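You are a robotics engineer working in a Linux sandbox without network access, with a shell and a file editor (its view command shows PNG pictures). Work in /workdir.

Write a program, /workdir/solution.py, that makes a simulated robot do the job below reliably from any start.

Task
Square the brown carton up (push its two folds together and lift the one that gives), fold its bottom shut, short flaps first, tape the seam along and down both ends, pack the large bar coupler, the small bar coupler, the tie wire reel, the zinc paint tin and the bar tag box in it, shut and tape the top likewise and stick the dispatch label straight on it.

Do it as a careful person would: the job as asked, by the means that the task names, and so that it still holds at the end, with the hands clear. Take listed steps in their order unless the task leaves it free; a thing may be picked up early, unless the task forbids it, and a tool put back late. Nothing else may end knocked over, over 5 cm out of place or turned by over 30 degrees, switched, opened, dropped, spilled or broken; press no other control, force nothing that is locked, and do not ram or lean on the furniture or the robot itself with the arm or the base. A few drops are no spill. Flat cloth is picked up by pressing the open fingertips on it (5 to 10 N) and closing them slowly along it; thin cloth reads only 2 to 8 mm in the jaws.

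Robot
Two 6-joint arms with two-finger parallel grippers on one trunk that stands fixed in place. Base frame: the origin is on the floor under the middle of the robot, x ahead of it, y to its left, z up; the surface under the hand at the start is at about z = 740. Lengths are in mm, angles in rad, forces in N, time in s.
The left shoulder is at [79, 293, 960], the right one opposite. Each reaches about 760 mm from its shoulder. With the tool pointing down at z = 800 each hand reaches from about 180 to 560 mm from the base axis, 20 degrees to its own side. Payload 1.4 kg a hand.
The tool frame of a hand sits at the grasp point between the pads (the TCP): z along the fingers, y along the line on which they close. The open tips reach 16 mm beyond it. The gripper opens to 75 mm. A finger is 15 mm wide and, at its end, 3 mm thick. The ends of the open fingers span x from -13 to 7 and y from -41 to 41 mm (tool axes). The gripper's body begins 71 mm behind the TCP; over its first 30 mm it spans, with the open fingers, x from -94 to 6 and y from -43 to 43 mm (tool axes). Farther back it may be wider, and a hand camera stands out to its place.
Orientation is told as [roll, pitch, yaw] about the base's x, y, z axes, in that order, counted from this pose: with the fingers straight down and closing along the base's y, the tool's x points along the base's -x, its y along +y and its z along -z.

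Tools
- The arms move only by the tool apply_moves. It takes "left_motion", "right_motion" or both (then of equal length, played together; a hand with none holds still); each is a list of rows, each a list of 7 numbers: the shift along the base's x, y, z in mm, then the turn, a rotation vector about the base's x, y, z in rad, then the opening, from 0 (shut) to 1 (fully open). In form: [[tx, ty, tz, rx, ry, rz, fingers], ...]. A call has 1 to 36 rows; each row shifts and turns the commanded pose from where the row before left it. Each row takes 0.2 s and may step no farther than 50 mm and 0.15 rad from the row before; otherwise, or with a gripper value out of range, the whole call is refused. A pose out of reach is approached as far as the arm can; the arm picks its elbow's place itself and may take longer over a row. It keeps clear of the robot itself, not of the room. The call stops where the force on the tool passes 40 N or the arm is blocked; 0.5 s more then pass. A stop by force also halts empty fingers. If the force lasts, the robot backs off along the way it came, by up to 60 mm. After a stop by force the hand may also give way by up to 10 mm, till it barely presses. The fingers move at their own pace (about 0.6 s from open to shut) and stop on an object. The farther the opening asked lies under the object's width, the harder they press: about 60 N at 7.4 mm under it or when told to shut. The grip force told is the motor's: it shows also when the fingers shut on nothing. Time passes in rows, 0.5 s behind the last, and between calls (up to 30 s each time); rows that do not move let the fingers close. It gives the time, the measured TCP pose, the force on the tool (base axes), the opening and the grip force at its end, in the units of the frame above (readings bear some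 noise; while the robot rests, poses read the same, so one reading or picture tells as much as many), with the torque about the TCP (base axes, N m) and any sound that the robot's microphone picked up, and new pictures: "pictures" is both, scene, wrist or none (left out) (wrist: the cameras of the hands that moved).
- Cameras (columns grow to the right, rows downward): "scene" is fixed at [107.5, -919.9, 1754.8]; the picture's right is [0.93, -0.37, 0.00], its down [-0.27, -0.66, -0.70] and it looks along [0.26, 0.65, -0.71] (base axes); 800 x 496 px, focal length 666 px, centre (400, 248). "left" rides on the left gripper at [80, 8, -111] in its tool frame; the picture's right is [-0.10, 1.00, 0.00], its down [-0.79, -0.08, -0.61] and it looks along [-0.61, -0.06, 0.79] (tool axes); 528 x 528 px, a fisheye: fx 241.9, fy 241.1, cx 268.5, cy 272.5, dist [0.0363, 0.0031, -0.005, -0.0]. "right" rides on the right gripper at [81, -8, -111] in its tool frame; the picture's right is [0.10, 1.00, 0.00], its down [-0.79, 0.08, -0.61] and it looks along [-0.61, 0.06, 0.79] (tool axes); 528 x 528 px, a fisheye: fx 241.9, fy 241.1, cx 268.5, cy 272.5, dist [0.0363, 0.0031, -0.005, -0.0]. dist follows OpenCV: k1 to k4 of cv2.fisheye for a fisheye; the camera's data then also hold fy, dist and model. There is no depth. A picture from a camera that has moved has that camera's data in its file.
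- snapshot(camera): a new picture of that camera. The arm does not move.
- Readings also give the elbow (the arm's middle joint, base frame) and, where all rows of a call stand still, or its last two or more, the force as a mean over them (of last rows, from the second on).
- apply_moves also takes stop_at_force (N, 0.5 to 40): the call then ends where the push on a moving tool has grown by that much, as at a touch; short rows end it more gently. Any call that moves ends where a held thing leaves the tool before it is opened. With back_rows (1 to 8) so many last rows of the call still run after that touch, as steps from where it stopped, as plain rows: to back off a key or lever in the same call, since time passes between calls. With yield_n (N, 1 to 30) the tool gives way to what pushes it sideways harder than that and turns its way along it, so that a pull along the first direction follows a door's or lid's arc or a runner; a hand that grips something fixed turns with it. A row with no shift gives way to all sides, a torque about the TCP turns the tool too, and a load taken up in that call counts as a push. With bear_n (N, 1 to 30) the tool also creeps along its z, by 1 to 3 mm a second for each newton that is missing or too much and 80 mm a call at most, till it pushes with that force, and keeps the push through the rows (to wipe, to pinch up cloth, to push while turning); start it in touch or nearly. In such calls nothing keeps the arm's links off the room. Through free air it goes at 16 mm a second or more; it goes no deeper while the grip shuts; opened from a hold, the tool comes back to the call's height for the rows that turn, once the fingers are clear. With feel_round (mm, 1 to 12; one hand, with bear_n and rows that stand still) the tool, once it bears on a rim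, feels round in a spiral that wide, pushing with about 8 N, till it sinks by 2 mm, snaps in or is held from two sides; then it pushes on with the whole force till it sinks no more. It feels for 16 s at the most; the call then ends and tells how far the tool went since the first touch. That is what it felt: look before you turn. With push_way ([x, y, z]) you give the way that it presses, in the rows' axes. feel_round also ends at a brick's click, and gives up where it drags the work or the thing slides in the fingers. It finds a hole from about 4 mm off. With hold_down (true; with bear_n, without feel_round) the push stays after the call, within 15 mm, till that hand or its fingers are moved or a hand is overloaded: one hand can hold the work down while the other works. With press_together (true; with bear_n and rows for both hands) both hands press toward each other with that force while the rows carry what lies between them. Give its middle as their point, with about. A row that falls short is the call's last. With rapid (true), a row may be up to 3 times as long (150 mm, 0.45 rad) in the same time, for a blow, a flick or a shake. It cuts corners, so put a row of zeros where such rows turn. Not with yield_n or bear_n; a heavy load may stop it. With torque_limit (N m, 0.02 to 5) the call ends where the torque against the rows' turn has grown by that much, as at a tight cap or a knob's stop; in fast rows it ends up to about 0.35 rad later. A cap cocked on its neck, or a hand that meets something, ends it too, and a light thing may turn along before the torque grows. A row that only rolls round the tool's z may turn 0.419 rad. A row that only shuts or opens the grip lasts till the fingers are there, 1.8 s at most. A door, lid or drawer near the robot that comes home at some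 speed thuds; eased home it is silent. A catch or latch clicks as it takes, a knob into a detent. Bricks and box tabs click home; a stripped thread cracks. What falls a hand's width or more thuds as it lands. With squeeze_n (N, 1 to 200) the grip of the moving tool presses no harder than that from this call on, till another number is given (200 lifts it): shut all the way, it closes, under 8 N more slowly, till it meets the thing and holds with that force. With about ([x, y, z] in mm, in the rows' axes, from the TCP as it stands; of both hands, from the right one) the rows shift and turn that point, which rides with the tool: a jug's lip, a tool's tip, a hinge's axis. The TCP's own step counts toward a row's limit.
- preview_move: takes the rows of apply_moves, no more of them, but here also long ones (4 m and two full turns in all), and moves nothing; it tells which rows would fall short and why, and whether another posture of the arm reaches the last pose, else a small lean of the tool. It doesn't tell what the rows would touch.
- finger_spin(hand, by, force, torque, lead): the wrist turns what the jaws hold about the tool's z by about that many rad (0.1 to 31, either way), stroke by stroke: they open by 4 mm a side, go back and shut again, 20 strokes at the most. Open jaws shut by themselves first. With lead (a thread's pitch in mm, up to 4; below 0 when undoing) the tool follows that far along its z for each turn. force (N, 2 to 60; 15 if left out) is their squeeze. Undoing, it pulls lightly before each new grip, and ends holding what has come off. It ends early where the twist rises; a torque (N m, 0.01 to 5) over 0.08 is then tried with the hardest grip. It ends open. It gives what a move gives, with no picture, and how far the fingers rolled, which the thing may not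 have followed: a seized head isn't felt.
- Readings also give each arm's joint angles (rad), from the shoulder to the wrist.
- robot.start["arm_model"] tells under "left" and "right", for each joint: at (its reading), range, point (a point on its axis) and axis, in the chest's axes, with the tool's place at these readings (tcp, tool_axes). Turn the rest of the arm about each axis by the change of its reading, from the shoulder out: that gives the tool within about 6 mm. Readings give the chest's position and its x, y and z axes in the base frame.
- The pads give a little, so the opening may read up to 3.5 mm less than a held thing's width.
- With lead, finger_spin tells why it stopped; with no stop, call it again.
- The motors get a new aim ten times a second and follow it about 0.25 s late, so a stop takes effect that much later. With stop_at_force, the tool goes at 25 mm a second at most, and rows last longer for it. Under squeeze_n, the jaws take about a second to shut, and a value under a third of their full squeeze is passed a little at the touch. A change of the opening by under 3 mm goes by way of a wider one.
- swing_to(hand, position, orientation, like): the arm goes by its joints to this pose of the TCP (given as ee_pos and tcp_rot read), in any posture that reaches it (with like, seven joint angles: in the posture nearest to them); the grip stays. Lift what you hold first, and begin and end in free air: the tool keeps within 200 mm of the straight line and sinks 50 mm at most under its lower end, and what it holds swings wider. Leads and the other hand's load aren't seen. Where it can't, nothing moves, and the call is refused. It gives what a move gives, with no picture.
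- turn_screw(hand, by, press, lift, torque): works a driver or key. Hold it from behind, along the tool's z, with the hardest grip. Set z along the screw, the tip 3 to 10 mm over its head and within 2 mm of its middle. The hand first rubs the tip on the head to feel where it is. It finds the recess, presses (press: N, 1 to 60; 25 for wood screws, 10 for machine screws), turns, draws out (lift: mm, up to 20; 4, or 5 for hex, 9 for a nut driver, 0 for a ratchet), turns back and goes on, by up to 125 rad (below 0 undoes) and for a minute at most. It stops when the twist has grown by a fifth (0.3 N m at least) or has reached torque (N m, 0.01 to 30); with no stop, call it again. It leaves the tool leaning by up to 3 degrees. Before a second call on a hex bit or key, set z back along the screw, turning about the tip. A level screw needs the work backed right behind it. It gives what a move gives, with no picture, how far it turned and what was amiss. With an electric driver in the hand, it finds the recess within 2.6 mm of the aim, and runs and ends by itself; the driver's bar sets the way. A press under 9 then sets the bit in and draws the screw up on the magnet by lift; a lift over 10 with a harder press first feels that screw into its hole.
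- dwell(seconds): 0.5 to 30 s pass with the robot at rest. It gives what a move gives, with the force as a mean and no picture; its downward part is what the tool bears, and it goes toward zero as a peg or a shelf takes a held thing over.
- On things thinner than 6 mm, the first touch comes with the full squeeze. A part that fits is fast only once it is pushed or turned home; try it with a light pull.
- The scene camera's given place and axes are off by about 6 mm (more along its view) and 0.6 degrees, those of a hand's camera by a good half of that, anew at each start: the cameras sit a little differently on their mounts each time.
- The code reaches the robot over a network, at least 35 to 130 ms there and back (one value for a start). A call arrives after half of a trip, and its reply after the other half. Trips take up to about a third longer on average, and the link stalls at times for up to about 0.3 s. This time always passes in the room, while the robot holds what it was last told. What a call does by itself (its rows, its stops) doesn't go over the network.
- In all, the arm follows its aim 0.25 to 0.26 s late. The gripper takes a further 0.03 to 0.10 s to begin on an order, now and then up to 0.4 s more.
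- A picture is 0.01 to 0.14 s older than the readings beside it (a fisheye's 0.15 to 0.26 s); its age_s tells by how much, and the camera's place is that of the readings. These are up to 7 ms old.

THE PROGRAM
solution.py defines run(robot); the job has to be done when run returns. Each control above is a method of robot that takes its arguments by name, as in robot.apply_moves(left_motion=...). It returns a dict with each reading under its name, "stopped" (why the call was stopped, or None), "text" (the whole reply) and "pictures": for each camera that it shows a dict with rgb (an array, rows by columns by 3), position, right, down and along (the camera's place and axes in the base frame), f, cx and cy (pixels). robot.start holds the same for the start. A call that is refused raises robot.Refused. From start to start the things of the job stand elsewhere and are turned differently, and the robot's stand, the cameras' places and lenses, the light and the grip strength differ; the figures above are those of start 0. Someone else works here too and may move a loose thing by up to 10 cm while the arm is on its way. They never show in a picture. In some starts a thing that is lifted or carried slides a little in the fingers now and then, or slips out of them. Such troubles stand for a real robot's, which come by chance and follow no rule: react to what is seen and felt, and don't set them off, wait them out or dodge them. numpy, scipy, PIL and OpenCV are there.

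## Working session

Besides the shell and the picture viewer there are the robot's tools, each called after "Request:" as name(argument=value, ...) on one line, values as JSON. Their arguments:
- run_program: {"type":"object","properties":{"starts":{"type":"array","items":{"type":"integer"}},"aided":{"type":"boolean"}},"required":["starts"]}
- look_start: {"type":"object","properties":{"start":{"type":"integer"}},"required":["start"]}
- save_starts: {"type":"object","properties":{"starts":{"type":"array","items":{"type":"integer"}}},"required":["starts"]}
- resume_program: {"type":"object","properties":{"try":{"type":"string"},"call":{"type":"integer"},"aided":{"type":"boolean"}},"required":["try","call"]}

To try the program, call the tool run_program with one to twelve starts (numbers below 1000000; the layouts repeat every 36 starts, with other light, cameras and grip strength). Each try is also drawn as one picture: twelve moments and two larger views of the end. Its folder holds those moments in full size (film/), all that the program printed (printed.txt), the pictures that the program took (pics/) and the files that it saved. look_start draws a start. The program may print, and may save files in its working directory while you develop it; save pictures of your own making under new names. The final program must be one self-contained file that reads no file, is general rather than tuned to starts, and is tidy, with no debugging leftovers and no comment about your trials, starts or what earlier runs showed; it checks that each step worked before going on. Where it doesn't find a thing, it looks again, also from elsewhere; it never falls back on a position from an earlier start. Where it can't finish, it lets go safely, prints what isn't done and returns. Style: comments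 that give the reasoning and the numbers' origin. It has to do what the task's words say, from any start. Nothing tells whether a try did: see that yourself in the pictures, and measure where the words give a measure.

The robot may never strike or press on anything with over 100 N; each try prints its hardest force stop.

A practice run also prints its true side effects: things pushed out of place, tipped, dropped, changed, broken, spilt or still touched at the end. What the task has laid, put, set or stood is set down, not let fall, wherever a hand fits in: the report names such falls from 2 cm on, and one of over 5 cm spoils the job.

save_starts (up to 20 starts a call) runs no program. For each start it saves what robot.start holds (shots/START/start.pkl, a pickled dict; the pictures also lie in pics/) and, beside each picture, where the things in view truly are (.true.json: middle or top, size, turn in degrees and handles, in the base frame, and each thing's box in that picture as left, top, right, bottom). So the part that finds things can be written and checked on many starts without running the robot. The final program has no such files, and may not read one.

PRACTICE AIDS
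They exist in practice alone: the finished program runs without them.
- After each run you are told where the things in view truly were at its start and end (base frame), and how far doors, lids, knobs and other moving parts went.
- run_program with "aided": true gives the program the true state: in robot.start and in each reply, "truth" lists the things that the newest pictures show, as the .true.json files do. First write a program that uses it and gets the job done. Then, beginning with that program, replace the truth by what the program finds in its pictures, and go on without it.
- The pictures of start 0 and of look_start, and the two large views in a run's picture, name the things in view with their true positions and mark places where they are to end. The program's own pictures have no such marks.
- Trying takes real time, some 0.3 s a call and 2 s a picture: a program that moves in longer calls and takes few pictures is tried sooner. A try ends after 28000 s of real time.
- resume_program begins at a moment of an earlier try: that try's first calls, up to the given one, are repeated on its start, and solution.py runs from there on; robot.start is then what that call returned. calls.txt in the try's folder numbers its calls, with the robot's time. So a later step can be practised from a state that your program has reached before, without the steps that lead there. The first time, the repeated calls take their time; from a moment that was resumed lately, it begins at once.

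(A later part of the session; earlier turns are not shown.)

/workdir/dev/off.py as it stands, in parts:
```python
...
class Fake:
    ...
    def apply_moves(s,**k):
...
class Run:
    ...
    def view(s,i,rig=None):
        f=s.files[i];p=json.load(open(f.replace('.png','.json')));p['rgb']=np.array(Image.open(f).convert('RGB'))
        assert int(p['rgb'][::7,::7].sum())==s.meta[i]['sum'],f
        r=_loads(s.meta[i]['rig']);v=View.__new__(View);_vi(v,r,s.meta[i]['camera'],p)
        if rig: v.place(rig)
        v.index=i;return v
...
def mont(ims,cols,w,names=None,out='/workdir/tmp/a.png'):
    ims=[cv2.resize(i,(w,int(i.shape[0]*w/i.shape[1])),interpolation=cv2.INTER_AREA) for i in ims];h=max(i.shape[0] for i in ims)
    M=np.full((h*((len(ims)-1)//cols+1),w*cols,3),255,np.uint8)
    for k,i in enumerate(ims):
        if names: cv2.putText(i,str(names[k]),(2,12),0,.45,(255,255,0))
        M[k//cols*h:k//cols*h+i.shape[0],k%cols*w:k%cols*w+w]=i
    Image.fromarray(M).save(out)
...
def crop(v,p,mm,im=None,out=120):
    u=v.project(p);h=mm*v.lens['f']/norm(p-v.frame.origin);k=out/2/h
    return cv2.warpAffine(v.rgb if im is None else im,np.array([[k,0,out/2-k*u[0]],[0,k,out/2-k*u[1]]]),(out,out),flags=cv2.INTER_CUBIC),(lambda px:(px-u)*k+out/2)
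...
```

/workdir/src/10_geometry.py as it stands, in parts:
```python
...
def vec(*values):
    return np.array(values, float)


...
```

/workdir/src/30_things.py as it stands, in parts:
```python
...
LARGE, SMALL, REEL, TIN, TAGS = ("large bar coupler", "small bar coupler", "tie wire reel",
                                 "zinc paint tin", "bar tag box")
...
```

```bash
cd /workdir; cat > tmp/t.py <<'EOF'
exec(open('/workdir/dev/off.py').read())
r=Run('082_start10');t=r.log['truth']['red tape gun'];print(t)
ims=[crop(r.view(i),vec(*t['centre']),200,out=400)[0] for i in (102,104,106)]
r=Run('082_start12');i=[i for i,m in enumerate(r.meta) if m['camera']=='right' and 118<m['call']<150];print(i,[r.meta[j]['call'] for j in i]);ims+=[r.view(j).rgb for j in i[-2:]]
r=Run('082_start13');t=r.log['truth'][REEL];print(t);i=[i for i,m in enumerate(r.meta) if m['camera']=='left' and 290<m['call']<303];ims+=[crop(r.view(j),vec(*t['centre']),90,out=400)[0] for j in i[-2:]]
r=Run('082_start5');ims+=[r.view(len(r.meta)-1).rgb[:,100:600]]
mont(ims,4,330)
EOF
python3 tmp/t.py; dev/v 082_start12 "SETBACK 152" 3 9; dev/v 082_start13 "SETBACK 270" 22 | grep -v match; dev/v 082_start5 "SETBACK 129" 40 | grep -v -E "match|search"
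```

```text
{'name': 'red tape gun', 'centre': [493.0, -549.0, 789.0], 'size': [307.0, 125.0, 58.0], 'yaw': 91.0, 'tilt': 90, 'foot_top_z': [676.0, 903.0], 'handles': [[495.0, -642.0, 772.0]], 'call': 269}
[70, 73, 76] [130, 134, 143]
{'name': 'tie wire reel', 'centre': [378.0, 231.0, 768.0], 'size': [56.0, 56.0, 30.0], 'yaw': -179.0, 'tilt': 90, 'foot_top_z': [736.0, 800.0], 'call': 347}
truth 448,-140,10,90 bbf=39 fbf=42 lbf=88 rbf=87 btf=1? ftf=0? ltf=0 rtf=-0
search tape gun 0 740 0.61 411,-609 -> 0.80 409,-606,10 true 504,-571,769
gun 18
grasp tape gun 22.0 of 20
match 0.84 0.91 282 445,-142,10,90,42,38
shut (30, 40)
in hand [0. 0. 0.] 0.1
search tape gun 0 740 0.61 426,-624 -> 0.76 423,-625,20 true 510,-577,769
gun back 24,10
SETBACK 152 the gun has turned in the fingers [tape:2524, run_gun:2497, check_gun:2421]
152  l at 438,-113,1024 lag -2,-0,2 -0,-0,-0 F -1,0,-0 gap 74.9
152  r at 492,-554,815 lag -15,2,-24 1,5,-1 F -0,1,-0 gap 74.5
truth 448,-140,10,90 bbf=39 fbf=42 lbf=88 rbf=87 btf=1? ftf=1? ltf=0? rtf=-0?
SETBACK 270 stopped in row 13 (left hand): the held thing left the tool [pack:2770, take_up:2754, pass_on:2738, shift:2644, travel:891, follow:912, 
270  l at 356,78,826 F 0,1,0 gap 0.0
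270  r at 392,-289,1240 F 0,0,-0 gap 0.0
truth 454,-134,6,90 bbf=90 fbf=90 lbf=90 rbf=90? btf=1 ftf=1 ltf=1 rtf=2?
search tie wire reel 0 740 0.44 385,195 -> 0.68 376,211,0 true 377,216,768
search tie wire reel 1 740 0.62 379,190 -> 0.65 380,204,23 true 377,216,768
search tie wire reel 0 740 0.35 377,216 -> 0.75 376,222,0 true 377,216,768
search tie wire reel 1 740 0.42 379,191 -> 0.67 376,206,32 true 377,216,768
shift tie wire reel (0, 0) 360,80,0,40
search tie wire reel 0 740 0.22 380,214 -> 0.45 380,219,0 true 377,216,768
search tie wire reel 0 740 0.29 380,217 -> 0.74 379,222,0 true 377,216,768
grasp tie wire reel 29.7 of 56
SETBACK 300 the fingers have missed the tie wire reel [pack:2770, take_up:2754, pass_on:2738, shift:2641, fetch:2600, take:1710, grasp:808]
300  l at 377,222,755 lag -2,1,0 0,0,-0 F -0,-0,0 gap 29.7
300  r at 389,-291,1241 lag -1,-1,1 0,-0,-0 F -0,0,0 gap 0.0
truth 454,-134,6,90 bbf=90 fbf=90 lbf=90 rbf=90? btf=1? ftf=1? ltf=1 rtf=2
shift tie wire reel (0, 0) 360,80,0,40
search tie wire reel 0 740 0.20 376,219 -> 0.46 376,227,0 true 377,222,768
search tie wire reel 0 740 0.30 379,219 -> 0.76 380,226,0 true 377,222,768
grasp tie wire reel 29.7 of 56
SETBACK 321 the fingers have missed the tie wire reel [pack:2770, take_up:2754, pass_on:2738, shift:2641, fetch:2600, take:1710, grasp:808]
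SETBACK 129 stopped in row 19 (right hand): the held thing left the tool [tape:2524, run_gun:2492, travel:891, follow:912, 
129  l at 378,2,967 F 0,-0,-0 gap 25.5
129  r at 506,-404,1076 F 1,0,0 gap 0.0
truth 446,-130,9,90 bbf=40 fbf=41 lbf=88 rbf=88 btf=0? ftf=1 ltf=0 rtf=-0?
truth 446,-130,9,90 bbf=40 fbf=41 lbf=88? rbf=88 btf=0? ftf=1 ltf=0? rtf=2
truth 498,-122,1,90 bbf=40 fbf=41 lbf=88 rbf=87 btf=0? ftf=-2 ltf=0 rtf=2?
place 10 0,440,-137,6
carry dict_values([(70, 70, 15, -180), (70, 70, 5, -60)])
gun 0
grasp tape gun 21.8 of 20
SETBACK 179 the right arm finds no free way [tape:2524, run_gun:2491, turn_gun_over:2387, travel:888, travel:890, route:863]
179  l at 287,141,1014 lag -1,0,-1 0,-0,-0 F 0,-0,-0 gap 50.3
179  r at 315,-553,812 lag -1,1,-2 0,0,-0 F 0,0,-5 gap 21.8
truth 448,-141,7,90 bbf=40 fbf=41 lbf=88 rbf=87 btf=0? ftf=-2? ltf=0 rtf=1
truth 448,-141,7,90 bbf=40? fbf=41? lbf=88? rbf=87 btf=0? ftf=-2? ltf=0? rtf=1?
truth 389,-148,20,90 bbf=40 fbf=41 lbf=87 rbf=87 btf=-1 ftf=-2? ltf=0 rtf=1?
SETBACK 199 the right arm finds no free way [tape:2524, run_gun:2491, turn_gun_over:2387, travel:888, travel:890, route:863]
199  l at 287,141,1014 lag -0,0,-0 0,0,-0 F 0,-0,-0 gap 49.6
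199  r at 349,-633,788 lag -2,0,-1 0,0,-0 F 1,-0,-4 gap 21.8
truth 389,-148,20,90 bbf=40 fbf=41 lbf=87 rbf=87 btf=-1? ftf=-2? ltf=0 rtf=1
truth 389,-148,20,90 bbf=40? fbf=41? lbf=87? rbf=87 btf=-1? ftf=-2? ltf=0? rtf=1?
```

View /workdir/tmp/a.png

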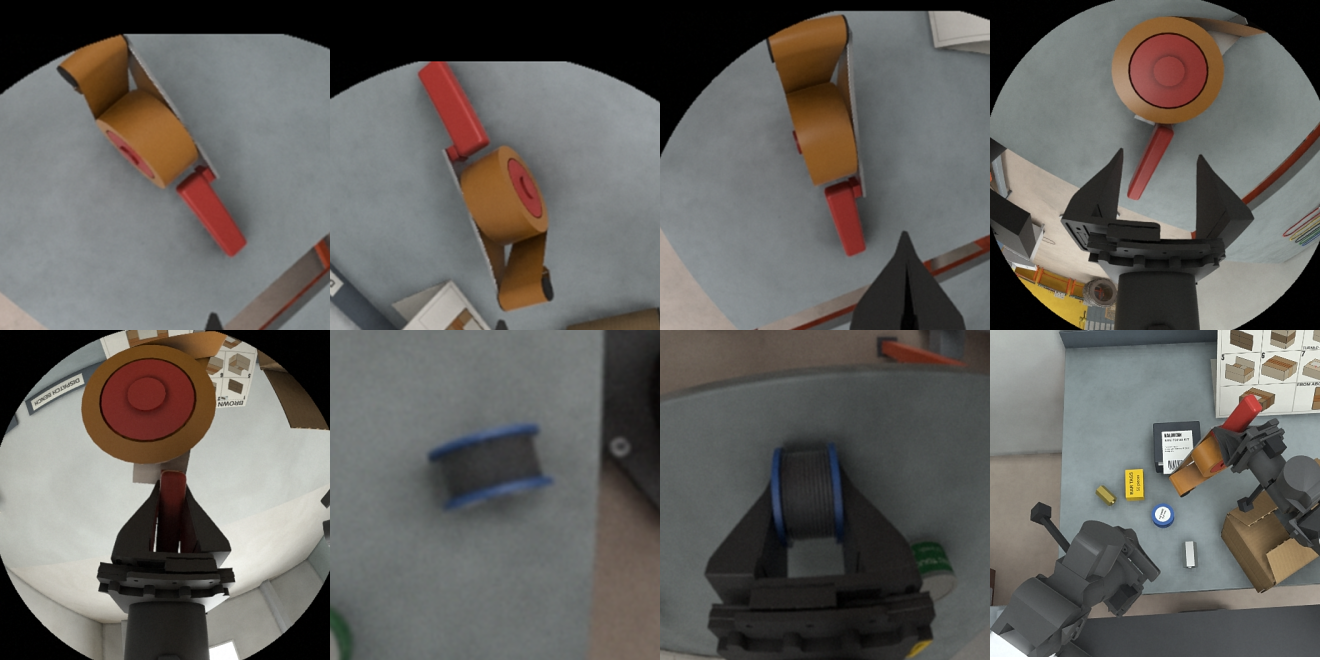

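```bash
cd /workdir; dev/v 082_start4 "SETBACK 43" 11 4 | grep -v match; dev/v 082_start4 "SETBACK 241" 28 3 | grep -v -E "match|truth|^[0-9]+  r"; dev/v 082_start6 "== 1" 22 | grep -v search;  dev/v 082_start11 "== 12" 34 | grep -v -E "search"
```

```text
== 1 square the carton up call 35 t 45.7 pics 25 cpu 13 wall 135
shift tie wire reel (0, 0) 540,180,0,9
search tie wire reel 0 740 0.51 490,21 -> 0.92 490,22,0 true 488,22,755
grasp tie wire reel 0.0 of 56
SETBACK 43 the fingers have missed the tie wire reel [square_up:1866, make_room:2665, shift:2641, fetch:2600, take:1710, grasp:808]
43  l at 491,21,758 lag 1,-1,3 0,-0,0 F -1,0,1 gap 0.0
43  r at 390,-290,1240 lag 0,0,-0 0,0,0 F 0,1,-0 gap 0.0
truth 547,-145,0,0 bbf=0? fbf=0 lbf=0 rbf=-0? btf=0 ftf=0 ltf=0
shift tie wire reel (0, 0) 540,180,0,7
search tie wire reel 0 740 0.08 412,37 -> 0.24 487,12,0 true 389,33,755
search tie wire reel 0 740 0.57 388,34 -> 0.91 389,33,0 true 389,33,755
search tie wire reel 0 740 0.55 388,33 -> 0.93 390,33,0 true 389,33,755
grasp tie wire reel 54.0 of 56
shift large bar coupler (0, -12) 360,100,60,39
search large bar coupler 0 740 0.41 298,76 -> 0.67 298,87,-88 true 297,89,756
grasp large bar coupler 36.6 of 37
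SETBACK 241 stopped in row 4 (left hand): the held thing left the tool [pack:2770, take_up:2754, pass_on:2738, shift:2645, put:1716, lower:1700, 
241  l at 366,96,784 F -0,-0,-0 gap 0.0
search large bar coupler 0 740 0.64 364,98 -> 0.84 364,98,-121 true 365,99,756
search large bar coupler 2 740 0.61 541,178 -> 0.84 531,180,-35 true 365,99,756
search large bar coupler 0 740 0.02 495,164 -> 0.00 531,180,-35 true 365,99,756
search large bar coupler 2 740 0.59 541,181 -> 0.85 531,177,-107 true 365,99,756
shift tie wire reel (0, 0) 540,260,0,4
search tie wire reel 0 740 0.25 546,177 -> 0.93 542,182,0 true 539,182,755
grasp tie wire reel 54.6 of 56
shift large bar coupler (0, 0) 360,100,165,34
search large bar coupler 2 740 0.58 543,258 -> 0.19 531,181,-98 true 365,99,756
search large bar coupler 2 740 0.63 540,258 -> 0.92 538,260,-8 true 365,99,756
SETBACK 280 the left hand has no room (-138 mm at best) [pack:2770, take_up:2754, pass_on:2738, shift:2641, fetch:2596, line_up:1676, best:722]
280  l at 464,206,1020 lag 0,-1,-3 0,1,-0 F 0,-1,1 gap 0.0
shift tie wire reel (0, -12) 540,180,0,10
search tie wire reel 0 740 0.37 528,263 -> 0.92 541,259,0 true 540,260,755
grasp tie wire reel 54.6 of 56
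shift large bar coupler (0, -12) 360,100,165,33
search large bar coupler 2 740 0.63 539,180 -> 0.65 532,189,-36 true 365,99,756
SETBACK 304 the left hand has no room (-8 mm at best) [pack:2770, take_up:2754, pass_on:2738, shift:2641, fetch:2596, line_up:1676, best:722]
304  l at 537,262,848 lag -2,2,-2 -0,0,0 F 2,-0,0 gap 51.9
== 1 square the carton up call 35 t 42.1 pics 25 cpu 11 wall 126
slide (-20, 30, -10)
match 0.95 0.87 389 496,-153,23,2,0,0
match 0.95 0.85 396 476,-129,14,2,0,0
match 0.95 0.97 449 475,-129,14,2,0,0
SETBACK 58 stopped in row 31 (left hand): the force on the tool passed its limit at 40 N (the readings are from after the stop) [square_up:1879, 
58  l at 400,65,745 F -1,2,-1 gap 0.0
58  r at 495,-194,916 F -0,-2,1 gap 0.0
truth 374,-74,15,1 bbf=0 fbf=0 lbf=0 rbf=-0 btf=0? ftf=0? ltf=0 rtf=-0
match 0.95 0.83 219 407,-112,-5,2,0,0
match 0.96 1.00 187 408,-109,-5,19,0,0
match 0.96 1.00 187 408,-108,-5,21,0,0
match 0.76 0.14 197 392,-96,-5,57,0,0
shift large bar coupler (0, 0) 440,200,-28,18
grasp large bar coupler 36.7 of 37
match 0.96 0.78 425 408,-109,-5,19,0,0
match 0.96 0.83 348 403,-72,-6,69,0,0
match 0.97 0.83 348 403,-72,-6,69,0,0
== 2 stand it with its bottom up call 93 t 139.5 pics 47 cpu 19 wall 269
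place 10 0,440,-137,6
match 0.96 0.80 415 402,-71,-6,69,0,0
carry dict_values([(70, 60, 15, 30), (70, 70, 15, -90)])
== 12 tape the top call 401 t 726.4 pics 142 cpu 85 wall 1123
truth 443,-135,8,90 bbf=90? fbf=90 lbf=90 rbf=90 btf=1 ftf=39 ltf=89 rtf=84
match 0.85 0.94 290 454,-135,7,90,0,38
long near (6, 82)
truth 445,-138,7,90 bbf=90 fbf=90 lbf=90 rbf=90 btf=84 ftf=34 ltf=89 rtf=89
match 0.88 0.82 465 456,-136,7,90,40,36
truth 445,-138,7,90 bbf=90 fbf=90 lbf=90? rbf=90 btf=41 ftf=34 ltf=87 rtf=87
match 0.87 0.74 297 454,-137,7,90,42,34
match 0.88 0.81 436 455,-136,7,90,42,46
truth 445,-138,7,90 bbf=90? fbf=90 lbf=90? rbf=90 btf=41 ftf=44 ltf=87 rtf=87
gun 12
grasp tape gun 21.8 of 20
match 0.85 0.92 286 454,-136,8,90,40,44
shut (30, 45)
in hand [-0.6 -2.6  1. ] 0.8048780487804879
steady (0, 40, -30, 55, -30)
roller -1,-141,8
roller -2,-109,68
roller 3,-73,68
SETBACK 452 right hand  (row 14: the arm would meet the other arm; short by 4.0 mm and 0.0 rad) [tape:2524, run_gun:2516, roll:2456, 
452  l at 445,-92,842 F -1,1,20 gap 0.0
452  r at 447,158,927 F 0,-0,-3 gap 21.8
truth 445,-138,7,90 bbf=90? fbf=90 lbf=90? rbf=90 btf=90 ftf=90 ltf=90 rtf=90
SETBACK 456 right hand  (row 1: the arm would meet the other arm; short by 24.0 mm and 0.035 rad) [recover:2993, let_go:2976, 
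456  l at 445,-92,842 F -0,2,19 gap 0.0
456  r at 447,158,927 F -0,-1,-4 gap 21.8
truth 445,-138,7,90 bbf=90? fbf=90? lbf=90? rbf=90? btf=90 ftf=90 ltf=90 rtf=90
SETBACK 460 right hand  (row 1: the arm would meet the other arm; short by 25.0 mm and 0.035 rad) [recover:2993, let_go:2976, 
460  l at 445,-92,842 F -1,1,19 gap 0.0
460  r at 447,158,927 F -1,-1,-4 gap 21.8
truth 445,-138,7,90 bbf=90 fbf=90? lbf=90? rbf=90? btf=90 ftf=90 ltf=90 rtf=90
SETBACK 468 left hand  (row 2: the arm would meet the other arm; short by 36.0 mm and 0.035 rad) [recover:2998, park:1693, travel:891, follow:912, 
468  l at 393,-7,869 F 0,-2,1 gap 0.0
468  r at 444,182,976 F 0,1,-4 gap 21.8
```

```bash
cd /workdir; dev/v 082_start9 "== 3" 75 | grep -v -E "match|search"; grep -h "^==" runs/082_start14/out.txt | tail -1
```

```text
== 3 fold the bottom in call 81 t 124.3 pics 45 cpu 21 wall 258
short dict_values([(60, 30, 30), (100, 22, 82)])
truth 455,-139,18,90 bbf=-13 fbf=-2 lbf=160 rbf=160 btf=0? ftf=-0 ltf=0 rtf=-0
long far (0, 82)
truth 453,-139,17,90 bbf=81 fbf=-1 lbf=89 rbf=101 btf=0? ftf=-0 ltf=0 rtf=-0
SETBACK 104 right hand  (row 3: joint 4 at its end (1 is at the shoulder); short by 6.0 mm and 0.017 rad) [fold_in:2185, 
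104  l at 453,11,970 F 0,0,-0 gap 25.6
104  r at 472,-194,940 F -2,0,-1 gap 0.0
truth 454,-138,17,90 bbf=40 fbf=-1 lbf=85 rbf=99 btf=1 ftf=0? ltf=0 rtf=-0
== 4 tape the bottom call 115 t 181.9 pics 60 cpu 32 wall 391
truth 454,-138,17,90 bbf=40 fbf=-1 lbf=85 rbf=99 btf=1? ftf=0? ltf=0? rtf=-0?
long near (0, 82)
truth 449,-136,18,90 bbf=40 fbf=83 lbf=90 rbf=89 btf=1 ftf=1 ltf=0 rtf=-0?
truth 450,-137,17,90 bbf=40 fbf=41 lbf=88 rbf=88 btf=1 ftf=1 ltf=0 rtf=-0?
place 10 0,440,-137,6
carry dict_values([(60, 70, 25, -180), (70, 70, 15, -90)])
move gun (180, 30) 450,-600,45
grasp tape gun 22.0 of 20
SETBACK 152 the tape gun has come down on something [tape:2524, run_gun:2489, fetch_gun:2370, move_gun:2360, put:1718]
152  l at 421,19,894 lag -2,2,-0 0,-0,0 F 1,0,0 gap 0.0
152  r at 530,-512,789 lag 12,-2,20 1,-4,0 F 1,-1,2 gap 22.0
truth 435,-140,5,90 bbf=40 fbf=41 lbf=88 rbf=88? btf=1? ftf=1 ltf=0 rtf=-0?
truth 435,-140,5,90 bbf=40? fbf=41? lbf=88? rbf=88 btf=1? ftf=1? ltf=0? rtf=-0
SETBACK 165 right hand  (row 14: joint 6 at its end (1 is at the shoulder); short by 4.0 mm and 0.087 rad) [tape:2524, run_gun:2492, travel:891, follow:912, 
165  l at 388,292,1242 F -0,1,-0 gap 0.0
165  r at 494,-396,1020 F -0,-1,-4 gap 22.0
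truth 435,-140,5,90 bbf=40 fbf=41 lbf=88 rbf=88 btf=1? ftf=1? ltf=0? rtf=-0
truth 435,-140,5,90 bbf=40 fbf=41 lbf=88? rbf=88 btf=1? ftf=1? ltf=0? rtf=-0
truth 379,-142,22,90 bbf=40 fbf=41 lbf=88 rbf=88 btf=-1 ftf=1? ltf=0? rtf=-0?
SETBACK 186 right hand  (row 4: joint 6 at its end (1 is at the shoulder); short by 12.0 mm and 0.087 rad) [tape:2524, run_gun:2492, travel:891, follow:912, 
186  l at 496,-60,998 F -1,0,-1 gap 0.0
186  r at 459,-444,1110 F -0,-1,-4 gap 22.0
truth 379,-142,22,90 bbf=40 fbf=41 lbf=88 rbf=88 btf=-1 ftf=1? ltf=0? rtf=-0?
truth 379,-142,22,90 bbf=40? fbf=41 lbf=88? rbf=88 btf=-1? ftf=1? ltf=0? rtf=-0?
SETBACK 218 the carton does not look as it should [tape:2524, run_gun:2486, crease_long_flaps:2201, locate_carton:1652]
218  l at 317,7,1032 lag -0,0,-3 0,0,0 F 1,-2,1 gap 0.0
218  r at 406,-501,1197 lag 5,1,30 -3,-6,2 F 0,-0,-4 gap 22.0
truth 299,-152,26,75 bbf=40 fbf=41 lbf=87 rbf=87 btf=-1 ftf=1? ltf=0? rtf=-0?
GAVE UP tape the bottom
== 15 END call 472 t 923.6 pics 150 cpu 94 wall 1404
```

```bash
cd /workdir; cat > solution.py <<'EOF'
import sys
def run(robot):
    sys.stdout=open('out.txt','w')
    def p(t,o,full=False):
        print(t,o['time_s'],o['left_ee_pos'],o['right_ee_pos'],o['right_tcp_rot'],o.get('taken'),{k:v for k,v in o.items() if 'reach' in k or 'stop' in k},flush=True)
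        if full: print(o['text'][:700])
    z=[0,0,0,0,0,0,1]
    p('z',robot.apply_moves(left_motion=[z],right_motion=[z]))
    p('up',robot.apply_moves(left_motion=[[0,0,20,0,0,0,1]]*2,right_motion=[z]*2))
    p('roll',robot.apply_moves(left_motion=[[0,3,0,0,0,0,1]]*24,right_motion=[[0,0,0,0,0,-.1,1]]*24),True)
    p('z',robot.apply_moves(left_motion=[z]*3,right_motion=[z]*3))
    p('back',robot.apply_moves(left_motion=[[0,0,-2,0,0,0,1]]*5,right_motion=[[0,0,0,0,0,.1,1]]*5))
    p('little',robot.apply_moves(left_motion=[[0,3,0,0,0,0,1]]*14,right_motion=[[0,0,0,0,0,-.09,1]]*6+[[0,0,0,0,0,.09,1]]*8))
    p('z',robot.apply_moves(left_motion=[z]*3,right_motion=[z]*3))
    p('meet',robot.apply_moves(left_motion=[[0,-15,0,0,0,0,1]]*30,right_motion=[[1,0,0,0,0,0,1]]*30))
    p('z',robot.apply_moves(left_motion=[z]*3,right_motion=[z]*3))
    p('z',robot.apply_moves(left_motion=[z]*3,right_motion=[z]*3))
    o=robot.preview_move(left_motion=[[0,-15,0,0,0,0,1]]*3,right_motion=[z]*3);print(o)
    o=robot.preview_move(left_motion=[[0,15,0,0,0,0,1]]*3,right_motion=[z]*3);print(o)
    p('away',robot.apply_moves(left_motion=[[0,5,0,0,0,0,1]]*10,right_motion=[z]*10))
EOF
```

```text
(no output)
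```

Request:
run_program(starts=[2], aided=true)

```text
start 2: the program ran to its end; ended at 25 s after 13 calls; force stops 0; side effects: none; picture: runs/083_start2/film.png
truly, at the start (base frame, mm): brown carton middle [410.0, -145.0, 742.0], turned -90.0 degrees; large bar coupler middle [311.0, 214.0, 756.0], turned -173.0 degrees; brown carton inside top [365.0, -145.0, 828.0], turned -90.0 degrees; small bar coupler middle [423.0, 61.0, 753.0], turned 125.0 degrees; tie wire reel middle [285.0, 31.0, 755.0], turned -175.0 degrees; zinc paint tin middle [405.0, 250.0, 760.0], turned 73.0 degrees; bar tag box middle [418.0, 147.0, 755.0], turned -172.0 degrees; dispatch label middle [555.0, 70.0, 815.0], turned -90.0 degrees; brown carton left bottom flap middle [320.0, -110.0, 749.0], turned to 0.0 degrees (shut 90.0, open 0.0); brown carton front bottom flap middle [316.0, -145.0, 742.0], turned to 0.0 degrees (shut 90.0, open 0.0); brown carton left wall middle [410.0, -110.0, 749.0], turned to 2.0 degrees (shut 90.0, open 0.0); brown carton left top flap middle [500.0, -110.0, 749.0], turned to 0.0 degrees (shut 90.0, open 0.0); brown carton back bottom flap middle [316.0, -315.0, 752.0], turned to 0.0 degrees (shut 90.0, open 0.0); brown carton front top flap middle [504.0, -145.0, 742.0], turned to 0.0 degrees (shut 90.0, open 0.0); brown carton back wall middle [410.0, -315.0, 752.0], turned to 178.0 degrees (shut 90.0, open 0.0); brown carton back top flap middle [504.0, -315.0, 752.0], turned to 0.0 degrees (shut 90.0, open 0.0)
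truly, at the end (base frame, mm): brown carton middle [410.0, -145.0, 742.0], turned -90.0 degrees; large bar coupler middle [311.0, 214.0, 756.0], turned -173.0 degrees; brown carton inside top [365.0, -145.0, 828.0], turned -90.0 degrees; small bar coupler middle [423.0, 61.0, 753.0], turned 125.0 degrees; tie wire reel middle [285.0, 31.0, 755.0], turned -175.0 degrees; zinc paint tin middle [405.0, 250.0, 760.0], turned 73.0 degrees; bar tag box middle [418.0, 147.0, 755.0], turned -172.0 degrees; dispatch label middle [555.0, 70.0, 815.0], turned -90.0 degrees; brown carton left bottom flap middle [320.0, -110.0, 749.0], turned to 0.0 degrees (shut 90.0, open 0.0); brown carton left wall middle [410.0, -110.0, 749.0], turned to 2.0 degrees (shut 90.0, open 0.0); brown carton front bottom flap middle [316.0, -145.0, 742.0], turned to 0.0 degrees (shut 90.0, open 0.0); brown carton left top flap middle [500.0, -110.0, 749.0], turned to 0.0 degrees (shut 90.0, open 0.0); brown carton front top flap middle [504.0, -145.0, 742.0], turned to 0.0 degrees (shut 90.0, open 0.0); brown carton back bottom flap middle [316.0, -315.0, 752.0], turned to 0.0 degrees (shut 90.0, open 0.0); brown carton back wall middle [410.0, -315.0, 752.0], turned to 178.0 degrees (shut 90.0, open 0.0); brown carton back top flap middle [504.0, -315.0, 752.0], turned to 0.0 degrees (shut 90.0, open 0.0)
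truly, parts that move: brown carton left bottom flap turns from 90 (shut) to 0 (open) degrees: 0 at the start, 0 to 0 on the way, 0 at the end; brown carton front bottom flap turns from 90 (shut) to 0 (open) degrees: 0 at the start, 0 to 0 on the way, 0 at the end; brown carton left wall turns from 90 (shut) to 0 (open) degrees: 2 at the start, 2 to 2 on the way, 2 at the end; brown carton left top flap turns from 90 (shut) to 0 (open) degrees: 0 at the start, 0 to 0 on the way, 0 at the end; brown carton back bottom flap turns from 90 (shut) to 0 (open) degrees: 0 at the start, 0 to 0 on the way, 0 at the end; brown carton front top flap turns from 90 (shut) to 0 (open) degrees: 0 at the start, 0 to 0 on the way, 0 at the end; brown carton back wall turns from 90 (shut) to 0 (open) degrees: 178 at the start, 178 to 178 on the way, 178 at the end; brown carton back top flap turns from 90 (shut) to 0 (open) degrees: 0 at the start, 0 to 0 on the way, 0 at the end
```

```bash
cd /workdir; cut -c1-900 runs/083*/out.txt
```

```text
z 0.8 [265.2, 461.7, 979.4] [314.9, -114.1, 958.4] [-0.002, -0.009, 0.002] None {'stopped': None}
up 1.8 [266.2, 462.7, 1019.1] [314.9, -114.0, 958.4] [-0.002, -0.009, 0.002] None {'stopped': None}
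roll 5.8 [264.9, 512.7, 1019.7] [316.7, -116.1, 957.4] [-0.003, -0.007, -1.55] None {'stopped': None, 'right hand out of reach, approached as far as the arm can': 'row 17 (row 17: joint 6 at its end (1 is at the shoulder); short by 1.0 mm and 0.105 rad)'}
time_s: 5.8
left_ee_pos: [264.9, 512.7, 1019.7]
left_tcp_rot: [0.028, 0.004, 0.003]
left_wrist_force: [-0.7, -1.1, -0.3]
left_ft_torque: [-0.03, -0.01, 0.03]
left_finger_gap: 75.0
left_finger_force: 0.1
left_joint angles: [-0.696, 0.211, 0.0, 1.435, 1.482, 1.595, -0.693]
left_elbow: [118.0, 348.1, 1218.1]
right_ee_pos: [316.7, -116.1, 957.4]
right_tcp_rot: [-0.003, -0.007, -1.55]
right_wrist_force: [0.7, -0.1, 0.2]
right_ft_torque: [0.0, -0.01, 0.02]
right_finger_gap: 75.0
right_finger_force: 0.0
right_joint angles: [0.501, 0.091, 0.0, 1.82, 1.237, 1.576, 2.051]
right_elbow: [97.9, -278.9, 1223.1]
right hand out of reach, approached as far as the arm can: row 17 (row 17: joint 6 at its end (
z 7.1 [265.1, 512.8, 1019.7] [316.6, -116.1, 957.4] [-0.003, -0.009, -1.55] None {'stopped': None}
back 8.7 [265.6, 512.7, 1010.6] [315.7, -115.9, 958.5] [0.003, -0.007, -1.054] None {'stopped': None}
little 12.1 [264.1, 554.9, 1009.1] [315.4, -117.4, 958.7] [-0.003, -0.003, -0.843] None {'stopped': None}
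z 13.3 [264.2, 555.0, 1009.1] [315.7, -117.4, 958.9] [-0.002, -0.004, -0.845] None {'stopped': None}
meet 19.9 [263.8, 103.6, 1009.4] [347.7, -116.7, 958.4] [0.002, -0.005, -0.843] None {'stopped': None}
z 21.2 [264.1, 103.5, 1009.4] [347.4, -116.7, 958.5] [0.0, -0.005, -0.843] None {'stopped': None}
z 22.4 [264.1, 103.5, 1009.4] [347.4, -116.7, 958.5] [0.0, -0.005, -0.843] None {'stopped': None}
{'stopped': None, 'text': 'every row is in reach', 'every row is in reach': '', 'truth': [{'name': 'brown carton', 'centre': [410.0, -145.0, 742.0], 'size': [240.0, 101.0, 4.0], 'yaw': -90.0, 'tilt': 0, 'foot_top_z': [740.0, 743.0]}, {'name': 'large bar coupler', 'centre': [311.0, 214.0, 756.0], 'size': [37.0, 60.0, 32.0], 'yaw': -173.0, 'tilt': 0, 'foot_top_z': [740.0, 772.0]}, {'name': 'brown carton inside', 'top': [365.0, -145.0, 828.0], 'size': [228.0, 158.0], 'yaw': -90.0}, {'name': 'small bar coupler', 'centre': [423.0, 61.0, 753.0], 'size': [30.0, 50.0, 26.0], 'yaw': 125.0, 'tilt': 0, 'foot_top_z': [740.0, 766.0]}, {'name': 'tie wire reel', 'centre': [285.0, 31.0, 755.0], 'size': [56.0, 56.0, 30.0], 'yaw': -175.0, 'tilt': 0, 'foot_top_z': [740.0, 770.0]}, {'name': 'zinc paint tin', 'centre': [405.0, 250.0, 760.0], 'size': [52.0, 52.0, 40.0], 'yaw': 73.0, 'tilt': 0, 'foot_top_z': [
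{'stopped': None, 'text': 'every row is in reach', 'every row is in reach': '', 'truth': [{'name': 'brown carton', 'centre': [410.0, -145.0, 742.0], 'size': [240.0, 101.0, 4.0], 'yaw': -90.0, 'tilt': 0, 'foot_top_z': [740.0, 743.0]}, {'name': 'large bar coupler', 'centre': [311.0, 214.0, 756.0], 'size': [37.0, 60.0, 32.0], 'yaw': -173.0, 'tilt': 0, 'foot_top_z': [740.0, 772.0]}, {'name': 'brown carton inside', 'top': [365.0, -145.0, 828.0], 'size': [228.0, 158.0], 'yaw': -90.0}, {'name': 'small bar coupler', 'centre': [423.0, 61.0, 753.0], 'size': [30.0, 50.0, 26.0], 'yaw': 125.0, 'tilt': 0, 'foot_top_z': [740.0, 766.0]}, {'name': 'tie wire reel', 'centre': [285.0, 31.0, 755.0], 'size': [56.0, 56.0, 30.0], 'yaw': -175.0, 'tilt': 0, 'foot_top_z': [740.0, 770.0]}, {'name': 'zinc paint tin', 'centre': [405.0, 250.0, 760.0], 'size': [52.0, 52.0, 40.0], 'yaw': 73.0, 'tilt': 0, 'foot_top_z': [
away 25.2 [263.8, 151.8, 1009.4] [347.5, -116.7, 958.6] [0.0, -0.005, -0.843] None {'stopped': None}
```

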